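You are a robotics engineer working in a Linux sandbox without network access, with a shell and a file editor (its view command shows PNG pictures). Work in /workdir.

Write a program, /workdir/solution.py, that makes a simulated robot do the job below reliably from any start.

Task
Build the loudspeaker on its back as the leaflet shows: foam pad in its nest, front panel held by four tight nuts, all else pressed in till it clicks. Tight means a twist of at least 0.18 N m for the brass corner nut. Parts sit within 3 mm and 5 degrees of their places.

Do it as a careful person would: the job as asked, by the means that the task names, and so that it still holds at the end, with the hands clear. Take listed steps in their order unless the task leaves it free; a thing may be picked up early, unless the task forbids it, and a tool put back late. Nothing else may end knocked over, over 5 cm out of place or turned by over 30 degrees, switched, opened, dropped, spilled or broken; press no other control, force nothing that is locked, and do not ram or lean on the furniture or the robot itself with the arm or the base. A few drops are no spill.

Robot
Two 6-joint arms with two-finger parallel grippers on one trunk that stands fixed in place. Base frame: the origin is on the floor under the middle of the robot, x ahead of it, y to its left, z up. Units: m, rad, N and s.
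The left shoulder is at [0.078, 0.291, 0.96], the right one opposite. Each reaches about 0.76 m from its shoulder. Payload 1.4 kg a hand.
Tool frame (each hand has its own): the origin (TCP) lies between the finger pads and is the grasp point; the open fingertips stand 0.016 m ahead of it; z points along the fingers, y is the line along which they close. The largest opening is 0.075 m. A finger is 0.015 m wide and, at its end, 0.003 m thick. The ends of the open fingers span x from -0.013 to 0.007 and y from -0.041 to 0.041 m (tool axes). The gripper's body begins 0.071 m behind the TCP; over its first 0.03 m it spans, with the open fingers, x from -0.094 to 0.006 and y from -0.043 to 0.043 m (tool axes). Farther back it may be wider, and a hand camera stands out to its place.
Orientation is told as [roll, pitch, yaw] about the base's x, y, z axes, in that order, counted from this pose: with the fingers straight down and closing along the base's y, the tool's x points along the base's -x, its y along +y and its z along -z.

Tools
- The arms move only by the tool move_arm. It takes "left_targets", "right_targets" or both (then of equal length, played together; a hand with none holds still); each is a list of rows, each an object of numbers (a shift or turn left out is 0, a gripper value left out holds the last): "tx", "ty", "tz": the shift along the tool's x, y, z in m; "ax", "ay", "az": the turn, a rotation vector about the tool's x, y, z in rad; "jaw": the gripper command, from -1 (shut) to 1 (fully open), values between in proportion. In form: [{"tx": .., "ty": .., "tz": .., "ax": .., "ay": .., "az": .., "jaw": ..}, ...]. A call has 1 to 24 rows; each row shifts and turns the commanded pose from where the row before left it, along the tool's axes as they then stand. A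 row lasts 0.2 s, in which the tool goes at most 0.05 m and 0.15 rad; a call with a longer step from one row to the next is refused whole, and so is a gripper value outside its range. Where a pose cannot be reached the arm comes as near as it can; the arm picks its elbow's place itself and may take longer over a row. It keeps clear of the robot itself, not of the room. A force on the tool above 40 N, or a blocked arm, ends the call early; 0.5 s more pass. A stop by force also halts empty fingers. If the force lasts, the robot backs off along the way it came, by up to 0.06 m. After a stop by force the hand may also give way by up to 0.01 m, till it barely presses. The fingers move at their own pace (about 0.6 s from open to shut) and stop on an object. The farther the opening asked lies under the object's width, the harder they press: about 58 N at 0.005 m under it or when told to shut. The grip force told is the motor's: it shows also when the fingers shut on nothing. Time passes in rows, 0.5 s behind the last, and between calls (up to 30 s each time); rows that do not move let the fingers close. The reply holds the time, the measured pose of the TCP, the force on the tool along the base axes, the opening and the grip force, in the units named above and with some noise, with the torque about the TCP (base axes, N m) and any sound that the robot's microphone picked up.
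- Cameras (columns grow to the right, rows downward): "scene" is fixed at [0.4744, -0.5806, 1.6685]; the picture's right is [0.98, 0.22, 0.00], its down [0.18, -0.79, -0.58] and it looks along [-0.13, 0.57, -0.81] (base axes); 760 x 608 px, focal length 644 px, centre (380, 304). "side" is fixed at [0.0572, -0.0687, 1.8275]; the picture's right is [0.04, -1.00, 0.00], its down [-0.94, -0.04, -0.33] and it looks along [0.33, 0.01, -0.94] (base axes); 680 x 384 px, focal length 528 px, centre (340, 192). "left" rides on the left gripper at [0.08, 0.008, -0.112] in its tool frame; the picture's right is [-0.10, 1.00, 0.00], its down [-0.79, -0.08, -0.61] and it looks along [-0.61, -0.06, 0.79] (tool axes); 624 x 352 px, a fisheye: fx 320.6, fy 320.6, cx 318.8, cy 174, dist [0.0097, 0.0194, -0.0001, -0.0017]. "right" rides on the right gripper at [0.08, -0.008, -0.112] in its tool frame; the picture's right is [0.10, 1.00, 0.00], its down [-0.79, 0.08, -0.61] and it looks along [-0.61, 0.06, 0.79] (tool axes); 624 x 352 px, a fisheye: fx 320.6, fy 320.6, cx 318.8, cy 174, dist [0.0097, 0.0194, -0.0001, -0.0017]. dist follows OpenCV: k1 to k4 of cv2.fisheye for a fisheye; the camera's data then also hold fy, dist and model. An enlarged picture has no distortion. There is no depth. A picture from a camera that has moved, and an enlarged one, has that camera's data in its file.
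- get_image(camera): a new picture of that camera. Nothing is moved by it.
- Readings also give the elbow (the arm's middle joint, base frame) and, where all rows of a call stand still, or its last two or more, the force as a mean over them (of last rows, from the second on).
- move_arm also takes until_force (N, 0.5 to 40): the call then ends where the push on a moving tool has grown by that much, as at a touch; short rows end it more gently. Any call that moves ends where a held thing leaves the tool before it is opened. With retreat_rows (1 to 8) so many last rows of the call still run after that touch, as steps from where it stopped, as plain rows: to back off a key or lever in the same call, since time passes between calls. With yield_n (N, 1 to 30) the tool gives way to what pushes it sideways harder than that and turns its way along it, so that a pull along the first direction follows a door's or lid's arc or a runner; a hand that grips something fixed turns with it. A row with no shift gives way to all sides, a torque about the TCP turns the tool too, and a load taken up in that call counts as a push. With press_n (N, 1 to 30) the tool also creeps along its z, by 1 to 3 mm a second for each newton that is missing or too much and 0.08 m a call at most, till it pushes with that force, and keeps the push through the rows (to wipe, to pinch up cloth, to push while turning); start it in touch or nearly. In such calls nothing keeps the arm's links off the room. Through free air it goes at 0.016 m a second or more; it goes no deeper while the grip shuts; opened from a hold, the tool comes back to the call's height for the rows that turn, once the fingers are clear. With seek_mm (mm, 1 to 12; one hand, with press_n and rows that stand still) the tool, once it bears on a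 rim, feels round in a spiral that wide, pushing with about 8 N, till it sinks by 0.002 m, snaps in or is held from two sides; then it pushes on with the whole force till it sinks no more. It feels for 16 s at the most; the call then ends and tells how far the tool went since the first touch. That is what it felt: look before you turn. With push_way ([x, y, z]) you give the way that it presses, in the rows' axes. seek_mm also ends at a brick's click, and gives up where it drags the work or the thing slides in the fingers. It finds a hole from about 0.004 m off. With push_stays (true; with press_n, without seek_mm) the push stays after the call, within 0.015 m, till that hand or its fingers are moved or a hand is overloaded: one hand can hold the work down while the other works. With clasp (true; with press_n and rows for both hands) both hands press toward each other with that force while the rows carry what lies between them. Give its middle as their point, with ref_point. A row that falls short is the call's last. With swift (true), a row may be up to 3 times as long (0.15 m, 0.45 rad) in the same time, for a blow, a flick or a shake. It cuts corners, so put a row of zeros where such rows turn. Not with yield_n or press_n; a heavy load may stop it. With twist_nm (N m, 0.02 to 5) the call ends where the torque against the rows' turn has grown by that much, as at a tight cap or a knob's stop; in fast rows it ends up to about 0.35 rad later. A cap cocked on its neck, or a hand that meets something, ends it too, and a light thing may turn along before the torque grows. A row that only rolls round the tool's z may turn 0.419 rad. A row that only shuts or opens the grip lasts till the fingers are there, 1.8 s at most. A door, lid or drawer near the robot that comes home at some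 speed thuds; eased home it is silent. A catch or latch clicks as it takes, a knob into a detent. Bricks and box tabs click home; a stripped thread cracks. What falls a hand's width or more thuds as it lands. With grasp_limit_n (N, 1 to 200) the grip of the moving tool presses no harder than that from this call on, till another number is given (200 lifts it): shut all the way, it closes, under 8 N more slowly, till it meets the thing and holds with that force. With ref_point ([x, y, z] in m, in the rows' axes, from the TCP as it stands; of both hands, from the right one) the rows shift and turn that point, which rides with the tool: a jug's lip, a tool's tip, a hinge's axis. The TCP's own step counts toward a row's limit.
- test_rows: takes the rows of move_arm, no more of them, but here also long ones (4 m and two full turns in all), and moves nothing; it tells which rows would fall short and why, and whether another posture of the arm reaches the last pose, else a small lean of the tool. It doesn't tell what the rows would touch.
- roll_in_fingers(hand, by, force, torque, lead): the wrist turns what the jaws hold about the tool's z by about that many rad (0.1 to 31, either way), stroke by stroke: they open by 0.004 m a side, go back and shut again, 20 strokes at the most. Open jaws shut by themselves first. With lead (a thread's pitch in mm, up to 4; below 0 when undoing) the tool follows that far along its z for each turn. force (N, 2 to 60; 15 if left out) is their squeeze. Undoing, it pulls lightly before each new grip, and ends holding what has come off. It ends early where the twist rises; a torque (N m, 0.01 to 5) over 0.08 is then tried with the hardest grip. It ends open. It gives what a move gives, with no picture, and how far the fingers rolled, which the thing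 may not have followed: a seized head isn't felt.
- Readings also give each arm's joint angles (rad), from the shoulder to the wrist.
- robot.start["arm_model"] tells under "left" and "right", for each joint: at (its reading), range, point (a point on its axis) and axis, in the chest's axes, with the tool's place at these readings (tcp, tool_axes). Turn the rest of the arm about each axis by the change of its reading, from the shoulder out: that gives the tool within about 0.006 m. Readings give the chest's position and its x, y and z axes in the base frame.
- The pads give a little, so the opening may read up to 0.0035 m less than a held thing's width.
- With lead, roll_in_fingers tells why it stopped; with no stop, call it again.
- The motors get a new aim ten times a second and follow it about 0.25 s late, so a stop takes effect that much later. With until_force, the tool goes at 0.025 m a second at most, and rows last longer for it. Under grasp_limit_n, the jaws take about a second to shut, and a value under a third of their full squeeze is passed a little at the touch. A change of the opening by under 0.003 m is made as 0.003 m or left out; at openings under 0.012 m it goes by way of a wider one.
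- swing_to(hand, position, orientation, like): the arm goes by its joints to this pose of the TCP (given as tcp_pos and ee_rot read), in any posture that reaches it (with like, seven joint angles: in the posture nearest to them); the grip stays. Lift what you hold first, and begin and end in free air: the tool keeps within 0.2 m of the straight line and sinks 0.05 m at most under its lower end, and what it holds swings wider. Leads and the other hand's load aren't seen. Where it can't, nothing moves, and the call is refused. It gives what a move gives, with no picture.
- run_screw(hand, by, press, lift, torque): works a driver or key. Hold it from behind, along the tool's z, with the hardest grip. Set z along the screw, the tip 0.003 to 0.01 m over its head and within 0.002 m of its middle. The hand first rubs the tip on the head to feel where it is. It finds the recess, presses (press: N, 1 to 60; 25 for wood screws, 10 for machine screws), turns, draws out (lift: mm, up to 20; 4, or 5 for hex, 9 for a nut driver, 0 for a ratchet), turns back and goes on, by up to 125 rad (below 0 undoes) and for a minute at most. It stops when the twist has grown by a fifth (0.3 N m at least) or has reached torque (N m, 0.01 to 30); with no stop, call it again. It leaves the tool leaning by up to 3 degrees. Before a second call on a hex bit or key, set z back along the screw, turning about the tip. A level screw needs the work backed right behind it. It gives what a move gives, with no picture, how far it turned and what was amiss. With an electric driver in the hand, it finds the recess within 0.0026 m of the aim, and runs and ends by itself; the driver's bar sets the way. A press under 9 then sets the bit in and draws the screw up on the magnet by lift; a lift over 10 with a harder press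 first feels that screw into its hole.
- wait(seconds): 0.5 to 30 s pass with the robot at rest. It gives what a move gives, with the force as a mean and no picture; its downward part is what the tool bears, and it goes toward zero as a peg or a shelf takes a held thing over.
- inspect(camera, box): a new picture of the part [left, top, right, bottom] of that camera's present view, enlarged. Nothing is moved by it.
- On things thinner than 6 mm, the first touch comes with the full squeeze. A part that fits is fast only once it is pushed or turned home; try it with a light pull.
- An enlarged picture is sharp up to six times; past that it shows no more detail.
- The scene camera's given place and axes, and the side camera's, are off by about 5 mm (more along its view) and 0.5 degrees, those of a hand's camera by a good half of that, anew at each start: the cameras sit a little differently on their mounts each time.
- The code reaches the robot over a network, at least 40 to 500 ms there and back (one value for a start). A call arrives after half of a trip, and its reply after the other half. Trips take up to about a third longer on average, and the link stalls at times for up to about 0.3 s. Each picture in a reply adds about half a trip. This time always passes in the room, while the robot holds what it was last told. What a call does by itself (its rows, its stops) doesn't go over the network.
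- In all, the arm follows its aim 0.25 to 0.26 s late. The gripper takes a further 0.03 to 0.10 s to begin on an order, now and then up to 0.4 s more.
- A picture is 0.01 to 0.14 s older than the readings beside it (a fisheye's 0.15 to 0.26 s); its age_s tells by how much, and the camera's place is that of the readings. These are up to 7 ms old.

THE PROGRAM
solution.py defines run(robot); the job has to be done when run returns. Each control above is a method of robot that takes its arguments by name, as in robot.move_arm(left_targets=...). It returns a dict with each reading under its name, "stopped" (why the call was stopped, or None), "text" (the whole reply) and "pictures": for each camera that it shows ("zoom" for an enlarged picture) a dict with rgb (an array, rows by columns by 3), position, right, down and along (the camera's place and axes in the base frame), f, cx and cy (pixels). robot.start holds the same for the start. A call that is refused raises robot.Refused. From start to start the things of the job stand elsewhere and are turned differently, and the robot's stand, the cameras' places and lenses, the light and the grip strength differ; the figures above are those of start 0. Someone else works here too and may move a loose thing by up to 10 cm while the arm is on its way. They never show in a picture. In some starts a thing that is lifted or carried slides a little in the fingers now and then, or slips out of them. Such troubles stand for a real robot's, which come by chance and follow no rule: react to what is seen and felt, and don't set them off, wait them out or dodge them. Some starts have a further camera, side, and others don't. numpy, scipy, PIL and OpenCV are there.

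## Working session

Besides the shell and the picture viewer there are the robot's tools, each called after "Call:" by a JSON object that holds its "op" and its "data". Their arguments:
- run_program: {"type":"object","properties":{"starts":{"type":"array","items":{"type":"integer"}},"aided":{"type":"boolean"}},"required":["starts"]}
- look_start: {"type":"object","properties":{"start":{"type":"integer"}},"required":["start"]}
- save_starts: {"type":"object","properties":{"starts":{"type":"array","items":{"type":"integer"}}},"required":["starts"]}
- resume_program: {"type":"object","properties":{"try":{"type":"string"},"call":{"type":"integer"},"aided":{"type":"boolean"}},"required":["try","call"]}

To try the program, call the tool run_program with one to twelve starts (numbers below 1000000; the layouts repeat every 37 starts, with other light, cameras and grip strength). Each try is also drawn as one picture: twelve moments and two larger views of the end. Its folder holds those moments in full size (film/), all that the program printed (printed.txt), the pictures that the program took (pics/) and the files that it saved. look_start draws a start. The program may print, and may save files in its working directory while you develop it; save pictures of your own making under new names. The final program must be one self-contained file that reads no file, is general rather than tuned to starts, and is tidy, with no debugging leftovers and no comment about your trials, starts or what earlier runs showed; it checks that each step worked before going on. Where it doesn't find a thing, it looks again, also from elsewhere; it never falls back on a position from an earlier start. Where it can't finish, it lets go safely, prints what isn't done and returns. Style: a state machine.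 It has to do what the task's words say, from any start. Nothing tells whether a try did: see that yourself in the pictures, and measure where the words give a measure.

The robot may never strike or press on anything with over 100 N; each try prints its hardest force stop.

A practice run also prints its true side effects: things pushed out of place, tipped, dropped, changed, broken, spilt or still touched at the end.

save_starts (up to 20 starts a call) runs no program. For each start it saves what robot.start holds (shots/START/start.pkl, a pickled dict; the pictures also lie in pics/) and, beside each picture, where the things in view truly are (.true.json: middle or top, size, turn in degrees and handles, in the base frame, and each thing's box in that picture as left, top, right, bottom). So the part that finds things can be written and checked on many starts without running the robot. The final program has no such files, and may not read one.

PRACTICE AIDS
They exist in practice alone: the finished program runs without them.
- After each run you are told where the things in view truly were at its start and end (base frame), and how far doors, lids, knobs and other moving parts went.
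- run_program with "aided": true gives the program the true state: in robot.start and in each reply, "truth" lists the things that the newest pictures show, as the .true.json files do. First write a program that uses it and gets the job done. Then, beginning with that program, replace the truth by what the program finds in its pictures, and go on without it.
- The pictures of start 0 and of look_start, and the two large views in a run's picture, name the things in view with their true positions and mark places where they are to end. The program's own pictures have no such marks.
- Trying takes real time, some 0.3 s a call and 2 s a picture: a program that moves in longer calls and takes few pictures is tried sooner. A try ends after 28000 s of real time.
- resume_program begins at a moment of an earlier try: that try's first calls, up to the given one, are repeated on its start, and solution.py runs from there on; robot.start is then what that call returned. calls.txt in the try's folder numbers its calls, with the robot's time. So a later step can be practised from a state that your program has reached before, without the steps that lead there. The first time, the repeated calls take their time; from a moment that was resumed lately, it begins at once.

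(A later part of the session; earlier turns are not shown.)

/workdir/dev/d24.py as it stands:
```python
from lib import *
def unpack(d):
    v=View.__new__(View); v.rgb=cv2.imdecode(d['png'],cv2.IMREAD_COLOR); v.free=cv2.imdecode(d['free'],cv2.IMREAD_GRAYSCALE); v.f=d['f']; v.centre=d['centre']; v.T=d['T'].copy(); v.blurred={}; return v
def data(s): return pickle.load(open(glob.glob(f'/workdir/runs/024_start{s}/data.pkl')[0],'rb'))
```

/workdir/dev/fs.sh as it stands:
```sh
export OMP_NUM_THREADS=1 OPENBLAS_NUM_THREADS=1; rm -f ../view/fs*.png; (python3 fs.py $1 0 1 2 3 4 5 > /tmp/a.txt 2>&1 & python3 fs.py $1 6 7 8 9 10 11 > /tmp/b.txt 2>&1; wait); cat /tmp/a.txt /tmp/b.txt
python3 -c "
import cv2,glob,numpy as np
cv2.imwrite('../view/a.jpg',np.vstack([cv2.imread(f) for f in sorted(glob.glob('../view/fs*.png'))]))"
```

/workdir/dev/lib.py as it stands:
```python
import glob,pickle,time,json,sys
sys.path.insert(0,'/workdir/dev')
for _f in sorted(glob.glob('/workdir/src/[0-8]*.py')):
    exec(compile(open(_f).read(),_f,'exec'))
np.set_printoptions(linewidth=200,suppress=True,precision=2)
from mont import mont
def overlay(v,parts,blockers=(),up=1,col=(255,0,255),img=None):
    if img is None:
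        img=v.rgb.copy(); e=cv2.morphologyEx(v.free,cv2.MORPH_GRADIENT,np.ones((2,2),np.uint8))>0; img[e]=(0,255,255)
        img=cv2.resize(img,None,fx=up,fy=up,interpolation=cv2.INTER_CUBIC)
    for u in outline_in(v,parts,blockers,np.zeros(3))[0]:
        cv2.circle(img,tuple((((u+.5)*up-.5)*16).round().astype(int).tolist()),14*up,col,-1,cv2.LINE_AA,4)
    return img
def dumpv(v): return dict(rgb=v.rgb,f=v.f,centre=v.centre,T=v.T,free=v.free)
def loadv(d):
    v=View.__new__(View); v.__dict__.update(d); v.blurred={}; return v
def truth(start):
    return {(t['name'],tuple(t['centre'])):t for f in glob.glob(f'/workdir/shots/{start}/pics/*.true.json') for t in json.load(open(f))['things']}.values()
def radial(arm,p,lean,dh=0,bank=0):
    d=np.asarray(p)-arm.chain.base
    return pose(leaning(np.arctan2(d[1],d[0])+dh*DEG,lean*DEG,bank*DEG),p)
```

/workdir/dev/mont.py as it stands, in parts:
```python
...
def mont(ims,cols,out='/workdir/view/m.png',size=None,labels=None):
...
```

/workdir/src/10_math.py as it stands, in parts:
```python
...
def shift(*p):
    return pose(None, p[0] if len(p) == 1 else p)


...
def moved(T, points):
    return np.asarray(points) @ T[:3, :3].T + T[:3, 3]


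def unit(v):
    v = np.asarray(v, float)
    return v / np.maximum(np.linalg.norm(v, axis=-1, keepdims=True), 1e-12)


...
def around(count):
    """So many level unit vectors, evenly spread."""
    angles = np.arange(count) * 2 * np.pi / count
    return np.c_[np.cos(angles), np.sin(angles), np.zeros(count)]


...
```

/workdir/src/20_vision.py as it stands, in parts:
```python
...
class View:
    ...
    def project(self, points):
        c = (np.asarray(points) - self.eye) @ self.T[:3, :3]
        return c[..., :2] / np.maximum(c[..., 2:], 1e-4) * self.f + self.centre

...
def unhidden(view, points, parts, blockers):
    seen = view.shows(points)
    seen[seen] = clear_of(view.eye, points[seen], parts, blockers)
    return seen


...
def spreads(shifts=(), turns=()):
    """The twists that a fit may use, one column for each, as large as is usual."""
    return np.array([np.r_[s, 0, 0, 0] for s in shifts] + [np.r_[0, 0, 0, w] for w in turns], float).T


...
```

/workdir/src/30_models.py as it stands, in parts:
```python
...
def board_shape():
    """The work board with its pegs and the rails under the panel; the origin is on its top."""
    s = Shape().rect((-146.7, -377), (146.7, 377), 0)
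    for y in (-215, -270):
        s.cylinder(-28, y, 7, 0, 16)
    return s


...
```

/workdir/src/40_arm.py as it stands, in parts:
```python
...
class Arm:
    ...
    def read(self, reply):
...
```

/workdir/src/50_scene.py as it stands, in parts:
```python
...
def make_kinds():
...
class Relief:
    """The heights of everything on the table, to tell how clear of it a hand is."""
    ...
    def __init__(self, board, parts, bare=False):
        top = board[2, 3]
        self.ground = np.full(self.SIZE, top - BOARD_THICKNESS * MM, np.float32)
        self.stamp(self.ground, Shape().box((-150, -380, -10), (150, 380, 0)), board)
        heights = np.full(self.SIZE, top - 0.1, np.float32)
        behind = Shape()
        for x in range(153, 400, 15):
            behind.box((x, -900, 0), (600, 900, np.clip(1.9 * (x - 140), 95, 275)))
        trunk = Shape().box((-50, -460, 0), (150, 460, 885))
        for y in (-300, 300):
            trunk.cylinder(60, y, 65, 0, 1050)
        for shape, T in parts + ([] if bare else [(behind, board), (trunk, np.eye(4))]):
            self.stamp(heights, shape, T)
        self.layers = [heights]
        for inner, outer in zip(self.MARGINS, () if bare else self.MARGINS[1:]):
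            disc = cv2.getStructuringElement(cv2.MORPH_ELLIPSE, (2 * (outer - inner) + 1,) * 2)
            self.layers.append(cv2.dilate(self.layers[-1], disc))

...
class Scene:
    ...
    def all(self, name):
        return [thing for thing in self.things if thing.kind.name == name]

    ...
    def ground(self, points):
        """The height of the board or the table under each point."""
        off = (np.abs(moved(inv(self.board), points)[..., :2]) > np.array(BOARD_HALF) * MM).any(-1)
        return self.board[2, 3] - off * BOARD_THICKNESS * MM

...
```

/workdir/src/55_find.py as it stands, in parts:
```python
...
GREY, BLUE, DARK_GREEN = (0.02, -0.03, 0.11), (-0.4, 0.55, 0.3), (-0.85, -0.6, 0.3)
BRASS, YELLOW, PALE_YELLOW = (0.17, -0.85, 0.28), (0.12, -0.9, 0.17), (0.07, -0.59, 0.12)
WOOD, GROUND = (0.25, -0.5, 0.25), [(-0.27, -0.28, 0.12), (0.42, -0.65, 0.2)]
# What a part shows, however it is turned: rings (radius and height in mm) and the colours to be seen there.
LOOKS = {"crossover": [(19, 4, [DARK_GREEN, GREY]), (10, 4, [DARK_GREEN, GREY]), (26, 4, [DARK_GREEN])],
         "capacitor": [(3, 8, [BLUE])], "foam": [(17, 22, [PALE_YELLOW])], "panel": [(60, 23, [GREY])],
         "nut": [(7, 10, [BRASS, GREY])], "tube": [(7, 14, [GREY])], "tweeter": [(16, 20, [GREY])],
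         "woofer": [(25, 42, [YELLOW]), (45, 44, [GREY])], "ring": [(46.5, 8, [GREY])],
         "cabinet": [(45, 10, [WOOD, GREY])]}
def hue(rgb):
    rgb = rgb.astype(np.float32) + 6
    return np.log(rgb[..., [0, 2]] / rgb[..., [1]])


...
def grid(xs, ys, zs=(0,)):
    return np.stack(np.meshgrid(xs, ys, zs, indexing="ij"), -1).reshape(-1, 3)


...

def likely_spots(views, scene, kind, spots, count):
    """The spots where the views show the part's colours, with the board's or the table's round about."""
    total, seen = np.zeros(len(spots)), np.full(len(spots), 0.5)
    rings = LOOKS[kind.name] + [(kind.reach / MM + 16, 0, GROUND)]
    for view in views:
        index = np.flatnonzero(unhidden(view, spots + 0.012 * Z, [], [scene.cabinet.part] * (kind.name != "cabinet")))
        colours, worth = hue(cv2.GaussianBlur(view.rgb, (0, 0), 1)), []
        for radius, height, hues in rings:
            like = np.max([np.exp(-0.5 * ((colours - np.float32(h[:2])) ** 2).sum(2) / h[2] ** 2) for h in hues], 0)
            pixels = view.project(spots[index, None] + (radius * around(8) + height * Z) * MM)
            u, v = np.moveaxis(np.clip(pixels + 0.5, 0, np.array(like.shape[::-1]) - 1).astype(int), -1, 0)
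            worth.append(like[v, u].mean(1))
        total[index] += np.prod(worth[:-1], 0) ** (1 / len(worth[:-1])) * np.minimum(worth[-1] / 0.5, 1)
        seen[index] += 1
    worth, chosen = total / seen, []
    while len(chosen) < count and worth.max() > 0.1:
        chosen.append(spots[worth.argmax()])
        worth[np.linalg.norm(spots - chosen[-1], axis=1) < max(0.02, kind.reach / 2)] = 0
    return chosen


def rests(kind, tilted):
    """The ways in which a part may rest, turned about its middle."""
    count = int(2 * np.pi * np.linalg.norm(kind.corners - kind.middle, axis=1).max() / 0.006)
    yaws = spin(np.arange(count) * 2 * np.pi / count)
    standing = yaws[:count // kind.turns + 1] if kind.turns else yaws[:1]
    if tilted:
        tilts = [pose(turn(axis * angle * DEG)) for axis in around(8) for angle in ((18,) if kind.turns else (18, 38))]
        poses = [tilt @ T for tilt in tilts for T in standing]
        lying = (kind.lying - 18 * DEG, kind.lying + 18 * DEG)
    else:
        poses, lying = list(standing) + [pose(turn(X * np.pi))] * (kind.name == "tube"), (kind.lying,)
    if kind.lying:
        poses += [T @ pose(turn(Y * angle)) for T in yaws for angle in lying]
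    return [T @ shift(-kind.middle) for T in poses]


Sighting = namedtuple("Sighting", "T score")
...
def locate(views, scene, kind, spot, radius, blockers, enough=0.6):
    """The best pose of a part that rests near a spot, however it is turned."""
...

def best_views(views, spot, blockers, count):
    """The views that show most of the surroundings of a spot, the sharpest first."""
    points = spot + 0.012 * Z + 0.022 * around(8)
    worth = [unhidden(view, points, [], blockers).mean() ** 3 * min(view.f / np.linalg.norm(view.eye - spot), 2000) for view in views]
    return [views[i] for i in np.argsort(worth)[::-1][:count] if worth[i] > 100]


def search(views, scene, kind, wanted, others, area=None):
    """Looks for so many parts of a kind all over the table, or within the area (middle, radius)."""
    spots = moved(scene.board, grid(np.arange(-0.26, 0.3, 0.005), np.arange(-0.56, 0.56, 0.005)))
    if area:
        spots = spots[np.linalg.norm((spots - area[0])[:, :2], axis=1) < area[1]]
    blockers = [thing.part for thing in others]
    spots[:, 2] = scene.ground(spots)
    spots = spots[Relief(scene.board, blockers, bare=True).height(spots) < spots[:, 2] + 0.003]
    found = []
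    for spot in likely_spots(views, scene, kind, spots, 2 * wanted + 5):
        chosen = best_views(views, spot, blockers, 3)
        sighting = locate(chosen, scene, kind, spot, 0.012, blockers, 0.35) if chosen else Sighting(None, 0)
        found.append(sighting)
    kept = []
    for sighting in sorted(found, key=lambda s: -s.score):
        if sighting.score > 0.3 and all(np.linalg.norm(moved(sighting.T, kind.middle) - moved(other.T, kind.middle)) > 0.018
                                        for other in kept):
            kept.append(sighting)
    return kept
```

View /workdir/view/a.jpg

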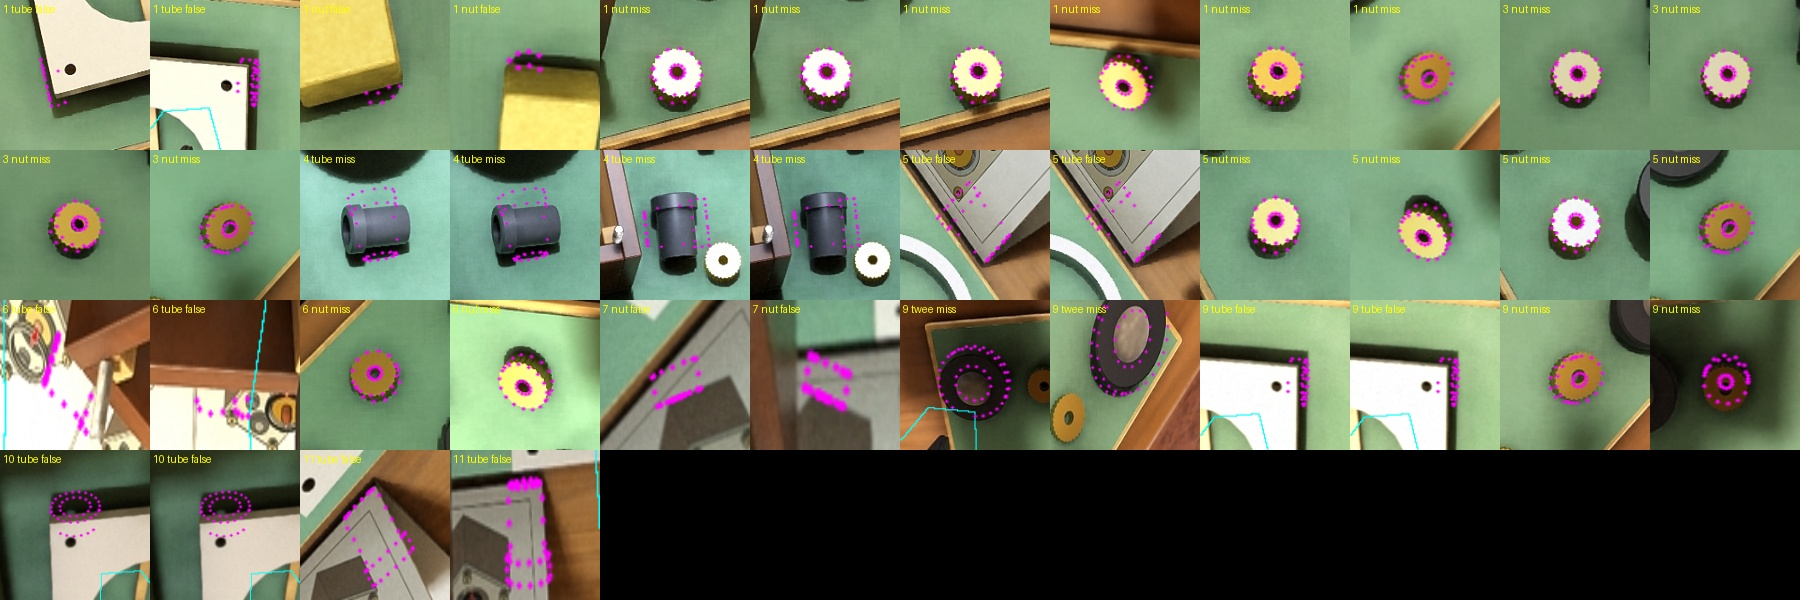

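```bash
cd /workdir/dev && python3 - <<'EOF'
s=open('/workdir/src/55_find.py').read()
a=s.index("def likely_spots"); b=s.index("def rests(")
s=s[:a]+'''def likeness(views, kind, spots, blockers):
    """For each spot: how plainly the views show the part's colours there, with the board's or the table's round about."""
    total, seen = np.zeros(len(spots)), np.full(len(spots), 0.5)
    rings = LOOKS[kind.name] + [(kind.reach / MM + 16, 0, GROUND)]
    for view in views:
        index = np.flatnonzero(unhidden(view, spots + rings[0][1] * MM * Z, [], blockers))
        colours, worth = hue(cv2.GaussianBlur(view.rgb, (0, 0), 1)), []
        for radius, height, hues in rings:
            like = np.max([np.exp(-0.5 * ((colours - np.float32(h[:2])) ** 2).sum(2) / h[2] ** 2) for h in hues], 0)
            pixels = view.project(spots[index, None] + (radius * around(8) + height * Z) * MM)
            u, v = np.moveaxis(np.clip(pixels + 0.5, 0, np.array(like.shape[::-1]) - 1).astype(int), -1, 0)
            worth.append(like[v, u].mean(1))
        total[index] += np.prod(worth[:-1], 0) ** (1 / len(worth[:-1])) * np.minimum(worth[-1] / 0.5, 1)
        seen[index] += 1
    return total / seen


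'''+s[b:]
a=s.index("def best_views")
s=s[:a]+'''def best_views(views, spot, blockers, count):
    """The views from different places that show most of the surroundings of a spot, the sharpest first."""
    points, chosen = spot + 0.012 * Z + 0.022 * around(8), []
    worth = [unhidden(view, points, [], blockers).mean() ** 3 * min(view.f / np.linalg.norm(view.eye - spot), 2000)
             * unit(view.eye - spot)[2] for view in views]
    for i in np.argsort(worth)[::-1]:
        if worth[i] > 100 and all(np.linalg.norm(views[i].eye - other.eye) > 0.03 for other in chosen):
            chosen.append(views[i])
    return chosen[:count]


def search(views, scene, kind, wanted, others):
    """Looks all over the table for so many parts of a kind; the likeliest come first."""
    blockers = [thing.part for thing in others]
    spots = moved(scene.board, grid(np.arange(-0.26, 0.18, 0.005), np.arange(-0.56, 0.56, 0.005)))
    spots[:, 2] = scene.ground(spots)
    spots = spots[Relief(scene.board, blockers, bare=True).height(spots, 3) < spots[:, 2] + 0.003]
    colour, found = likeness(views, kind, spots, blockers), []
    unsearched = colour.copy()
    for _ in range(2 * wanted + 4):
        spot = spots[unsearched.argmax()]
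        chosen = best_views(views, spot, blockers, 3)
        if unsearched.max() < max(0.08, 0.3 * colour.max()):
            break
        unsearched[np.linalg.norm(spots - spot, axis=1) < max(0.02, kind.reach / 2)] = 0
        T, score = locate(chosen, scene, kind, spot, 0.012, blockers, 0.35) if chosen else (None, 0)
        if score > 0.25:
            under = np.linalg.norm((spots - moved(T, kind.middle))[:, :2], axis=1) < 0.007
            found.append(Sighting(T, (score + colour[under].max(initial=0)) / 2))
    kept = []
    for sighting in sorted(found, key=lambda s: -s.score):
        if all(np.linalg.norm(moved(sighting.T, kind.middle) - moved(other.T, kind.middle)) > 0.018 for other in kept):
            kept.append(sighting)
    return kept
'''
s=s.replace('"nut": [(7, 10, [BRASS, GREY])]','"nut": [(7, 10, [BRASS, PALE_YELLOW, GLARE])]')
s=s.replace("WOOD, GROUND = (0.25, -0.5, 0.25), ","GLARE, WOOD, GROUND = (0.02, -0.2, 0.14), (0.25, -0.5, 0.25), ")
open('/workdir/src/55_find.py','w').write(s)
s=open('/workdir/src/50_scene.py').read()
s=s.replace("zip(self.MARGINS, () if bare else self.MARGINS[1:])","zip(self.MARGINS, self.MARGINS[1:])")
open('/workdir/src/50_scene.py','w').write(s)
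EOF
bash fs.sh ch
```

```text
0 | 16 | woof 0.69/0.25 | ring 0.69/0.29 | foam 0.67/0.57 | cros 0.55/0.25 | twee 0.53/0.42 | tube 0.63,0.61/0.43 | capa 0.71/- | nut 0.67,0.67,0.66,0.60/0.44 | 20s
1 | 15 | woof 0.64/0.24 | ring 0.64/- | foam 0.79/0.68 | cros 0.50/- | twee 0.65/0.34 | tube 0.67,0.63/0.44 | capa 0.69/0.31 | nut 0.63,0.53(337!),0.52,0.51(324!)/0.46 | 22s
2 | 15 | woof 0.69/0.25 | ring 0.76/- | foam 0.77/0.47 | cros 0.61/- | twee 0.71/0.40 | tube 0.68,0.66/0.48 | capa 0.67/- | nut 0.74,0.73,0.72,0.63/0.53 | 19s
3 | 20 | woof 0.73/0.27 | ring 0.69/0.31 | foam 0.75/0.55 | cros 0.56/- | twee 0.73/0.32 | tube 0.67,0.59/0.44 | capa 0.63/- | nut 0.71,0.69,0.69,0.63/0.57 | 18s
4 | 20 | woof 0.52/0.20 | ring 0.54/0.26 | foam 0.66/0.43 | cros 0.31/- | twee 0.46/0.14 | tube 0.46,0.39(310!)/0.36 | capa 0.43/- | nut 0.65,0.61,0.60,0.57/0.39 | 23s
5 | 20 | woof 0.73/0.30 | ring 0.71/- | foam 0.70/0.54 | cros 0.52/0.31 | twee 0.65/0.39 | tube 0.69,0.57/0.46 | capa 0.68/- | nut 0.74,0.71,0.69,0.56(307!)/0.51 | 19s
6 | 15 | woof 0.69/- | ring 0.74/0.37 | foam 0.60/0.52 | cros 0.49/0.27 | twee 0.72/0.36 | tube 0.60,0.58/0.40 | capa /- | nut 0.71,0.70,0.70,0.64/0.61 | 19s
7 | 15 | woof 0.55/- | ring 0.62/- | foam 0.67/0.47 | cros 0.56/- | twee 0.62(9!)/0.25 | tube 0.63,0.59(8!)/0.47 | capa 0.65/- | nut 0.62(9!),0.60(12!),0.60(11!),0.57(344!)/0.54 | 18s
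8 | 18 | woof 0.68/0.27 | ring 0.74/- | foam 0.80/0.66 | cros 0.53/0.34 | twee 0.65/0.35 | tube 0.64,0.60/0.40 | capa 0.70/0.27 | nut 0.74,0.69,0.67,0.60/0.50 | 19s
9 | 13 | woof 0.66/0.24 | ring 0.73/0.26 | foam 0.73/0.52 | cros 0.46/- | twee 0.48/0.42 | tube 0.67(6!),0.65/0.31 | capa /- | nut 0.68,0.66,0.66,0.63/0.53 | 16s
10 | 15 | woof 0.69/0.26 | ring 0.75/- | foam 0.77/0.58 | cros 0.48/0.23 | twee 0.53/- | tube 0.61(205!),0.49/0.45 | capa 0.69/- | nut 0.72,0.71,0.68,0.67/0.52 | 18s
11 | 11 | woof 0.73/0.34 | ring 0.68/- | foam 0.68/0.52 | cros 0.59(17!)/0.53 | twee 0.69/0.36 | tube 0.70,0.61/0.53 | capa 0.67/- | nut 0.76,0.75,0.72,0.70/0.59 | 16s
```

View /workdir/view/a.jpg

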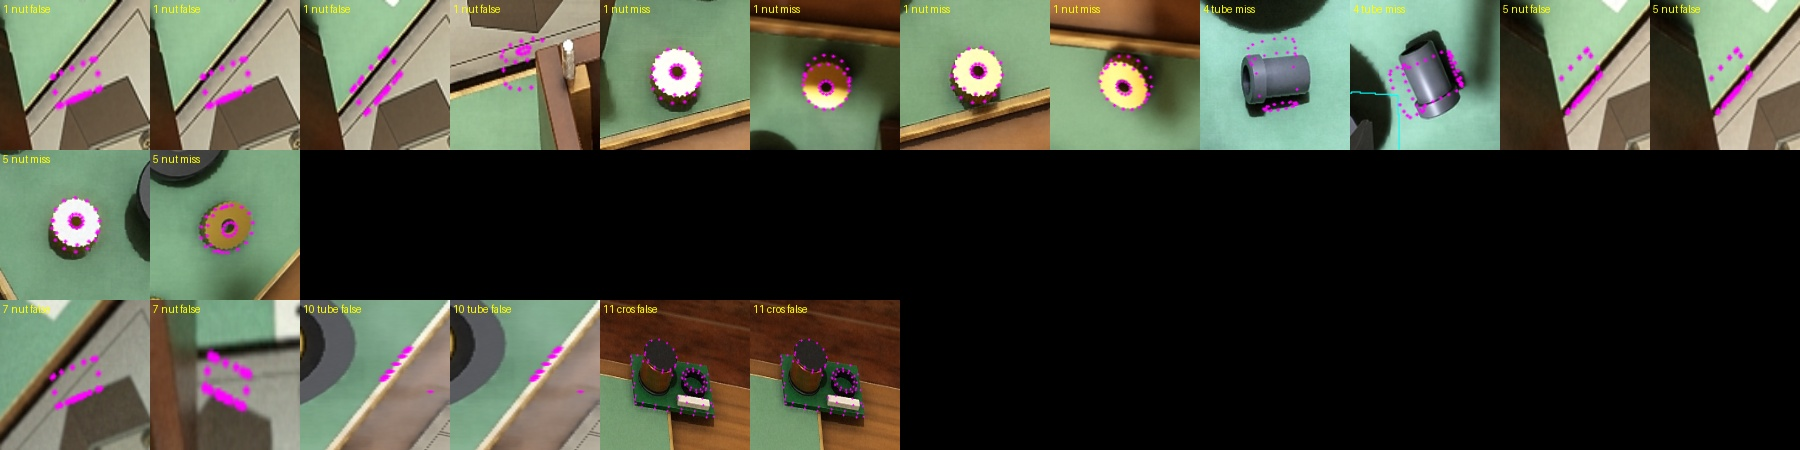

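```bash
cd /workdir/dev && cat > c2.py <<'EOF'
from d24 import *
K=make_kinds()
for s in range(12):
    D=data(s); W=D['W']; marks=[(K['cabinet'].shape,W),(board_shape(),W),(K['panel'].shape,W@shift(0,.178,.014))]; out=[]; ims=[]
    for d in D['views']:
        if d['tag']!='cal': continue
        v=unpack(d); f=fit([v],marks,W[:3,3],spreads(np.eye(3)*1e-4,np.eye(3)*1e-4),search=False)
        out.append('%s%.2f/%d'%(d['side'][0],f.score,f.count)); ims.append(overlay(v,marks))
    print(s,*out)
    if s==7: mont(ims[:8],4,out='/workdir/view/a.jpg',size=450)
EOF
python3 c2.py; grep -v "^ *(" ../runs/024_start7/printed.txt | cut -c1-200 | head -30
```

```text
0 r0.84/298 r0.85/113 r0.76/350 r0.80/240 r0.76/63 r0.74/71 l0.78/555 l0.85/351 l0.85/404 l0.78/531 l0.72/342 l0.79/360 l0.73/218
1 r0.83/311 r0.87/112 r0.72/366 r0.78/243 r0.76/69 r0.81/69 l0.86/351 l0.85/401 l0.79/534 l0.74/320 l0.82/346 l0.78/210
2 r0.85/332 r0.86/113 r0.75/354 r0.80/245 r0.81/62 l0.79/573 l0.85/347 l0.84/399 l0.78/534 l0.74/339 l0.81/350 l0.79/219
3 r0.73/483 r0.84/291 r0.86/114 r0.82/379 r0.86/117 r0.76/359 r0.80/239 r0.74/71 r0.80/75 l0.74/564 l0.82/347 l0.82/403 l0.82/358 l0.76/525 l0.72/331 l0.78/363 l0.74/225
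4 r0.74/506 r0.86/295 r0.83/114 r0.83/117 r0.73/370 r0.81/243 r0.81/63 r0.77/74 l0.77/567 l0.86/350 l0.83/398 l0.85/373 l0.84/370 l0.75/522 l0.71/333 l0.81/359 l0.76/230
5 r0.75/469 r0.84/288 r0.86/114 r0.86/112 r0.76/365 r0.82/250 r0.71/69 r0.75/71 l0.77/574 l0.85/350 l0.84/400 l0.82/376 l0.85/365 l0.77/530 l0.73/341 l0.81/352 l0.74/230
6 r0.84/295 r0.88/115 r0.77/349 r0.82/240 r0.75/71 r0.79/76 l0.86/312 l0.84/402 l0.78/530 l0.73/334 l0.80/355 l0.78/222
7 r0.43/462 r0.48/301 r0.66/115 r0.25/373 r0.24/402 r0.52/225 r0.45/68 r0.51/66 l0.83/389 l0.80/355 l0.75/509 l0.70/329 l0.78/351 l0.70/220
8 r0.84/299 r0.85/113 r0.87/119 r0.74/351 r0.80/249 r0.76/65 r0.71/80 l0.80/608 l0.85/349 l0.85/398 l0.83/377 l0.78/537 l0.72/333 l0.82/341 l0.80/225
9 r0.84/320 r0.87/112 r0.76/337 r0.83/237 r0.79/68 r0.75/73 l0.77/543 l0.83/346 l0.84/400 l0.76/521 l0.71/338 l0.79/354 l0.68/218
10 r0.74/471 r0.83/294 r0.84/114 r0.71/382 r0.75/233 r0.75/73 l0.83/308 l0.84/397 l0.73/507 l0.70/330 l0.79/346 l0.71/223
11 r0.76/441 r0.79/231 r0.70/62 l0.86/304 l0.85/397 l0.77/518 l0.73/333 l0.81/347
scene (608, 760, 3) 1898.5
scene (608, 760, 3) 1835.8
scene (608, 760, 3) 1762.9
side (384, 680, 3) 1343.5
side (384, 680, 3) 1758.4
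side (384, 680, 3) 2160.9
fingers right True [-2.65 -1.25  2.67] [1, 1, 1, 0, 0, 1, 1, 1]
touch right -75/5/0 ['2.4 (0.2 N)', '-0.0 (1.8 N)', '-0.0 (4.8 N)']
fingers left True [-1.77  1.07 -0.61] [1, 1, 1, 1, 1, 1]
touch left -15/5/0 ['3.3 (2.9 N)', '2.8 (5.1 N)', '2.1 (6.7 N)']
```

View /workdir/view/a.jpg

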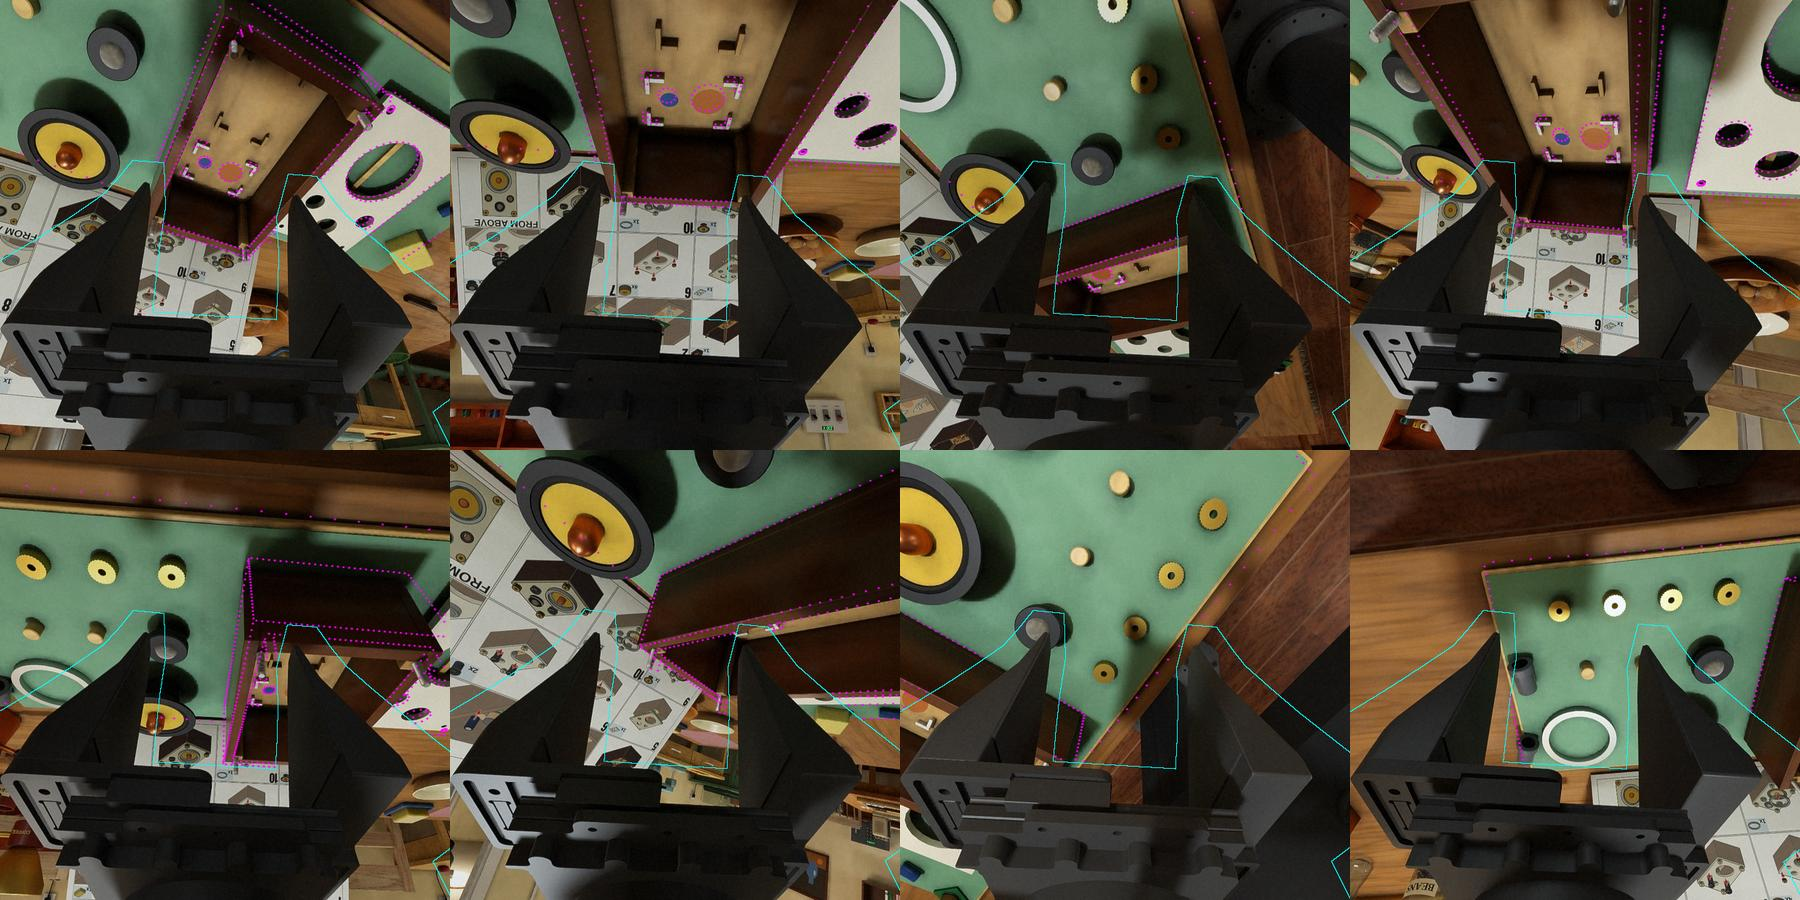

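```bash
cd /workdir && ls runs/023_start2/film runs/023_start2/pics | head -40; ls runs/017_start2/*.jpg | head -40; python3 - <<'EOF'
import cv2
im=cv2.imread(sorted(__import__('glob').glob('/workdir/runs/023_start2/film/*'))[2]); print(im.shape); cv2.imwrite('/workdir/view/a.jpg',im)
EOF
```

```text
runs/023_start2/film:
00_353s.png
01_374s.png
02_423s.png
03_446s.png
04_471s.png
05_500s.png
06_555s.png
07_586s.png
08_621s.png
09_655s.png
10_728s.png
11_730s.png

runs/023_start2/pics:
262_zoom.json
262_zoom.png
265_zoom.json
265_zoom.png
269_zoom.json
269_zoom.png
272_zoom.json
272_zoom.png
276_zoom.json
276_zoom.png
279_zoom.json
279_zoom.png
283_zoom.json
283_zoom.png
286_zoom.json
286_zoom.png
290_zoom.json
290_zoom.png
293_zoom.json
293_zoom.png
296_zoom.json
296_zoom.png
300_zoom.json
300_zoom.png
307_zoom.json
runs/017_start2/my001_nut.jpg
runs/017_start2/my002_nut.jpg
runs/017_start2/my003_held.jpg
runs/017_start2/my004_held.jpg
runs/017_start2/my005_cab.jpg
runs/017_start2/my006_held.jpg
runs/017_start2/my007_cab.jpg
(400, 640, 3)
```

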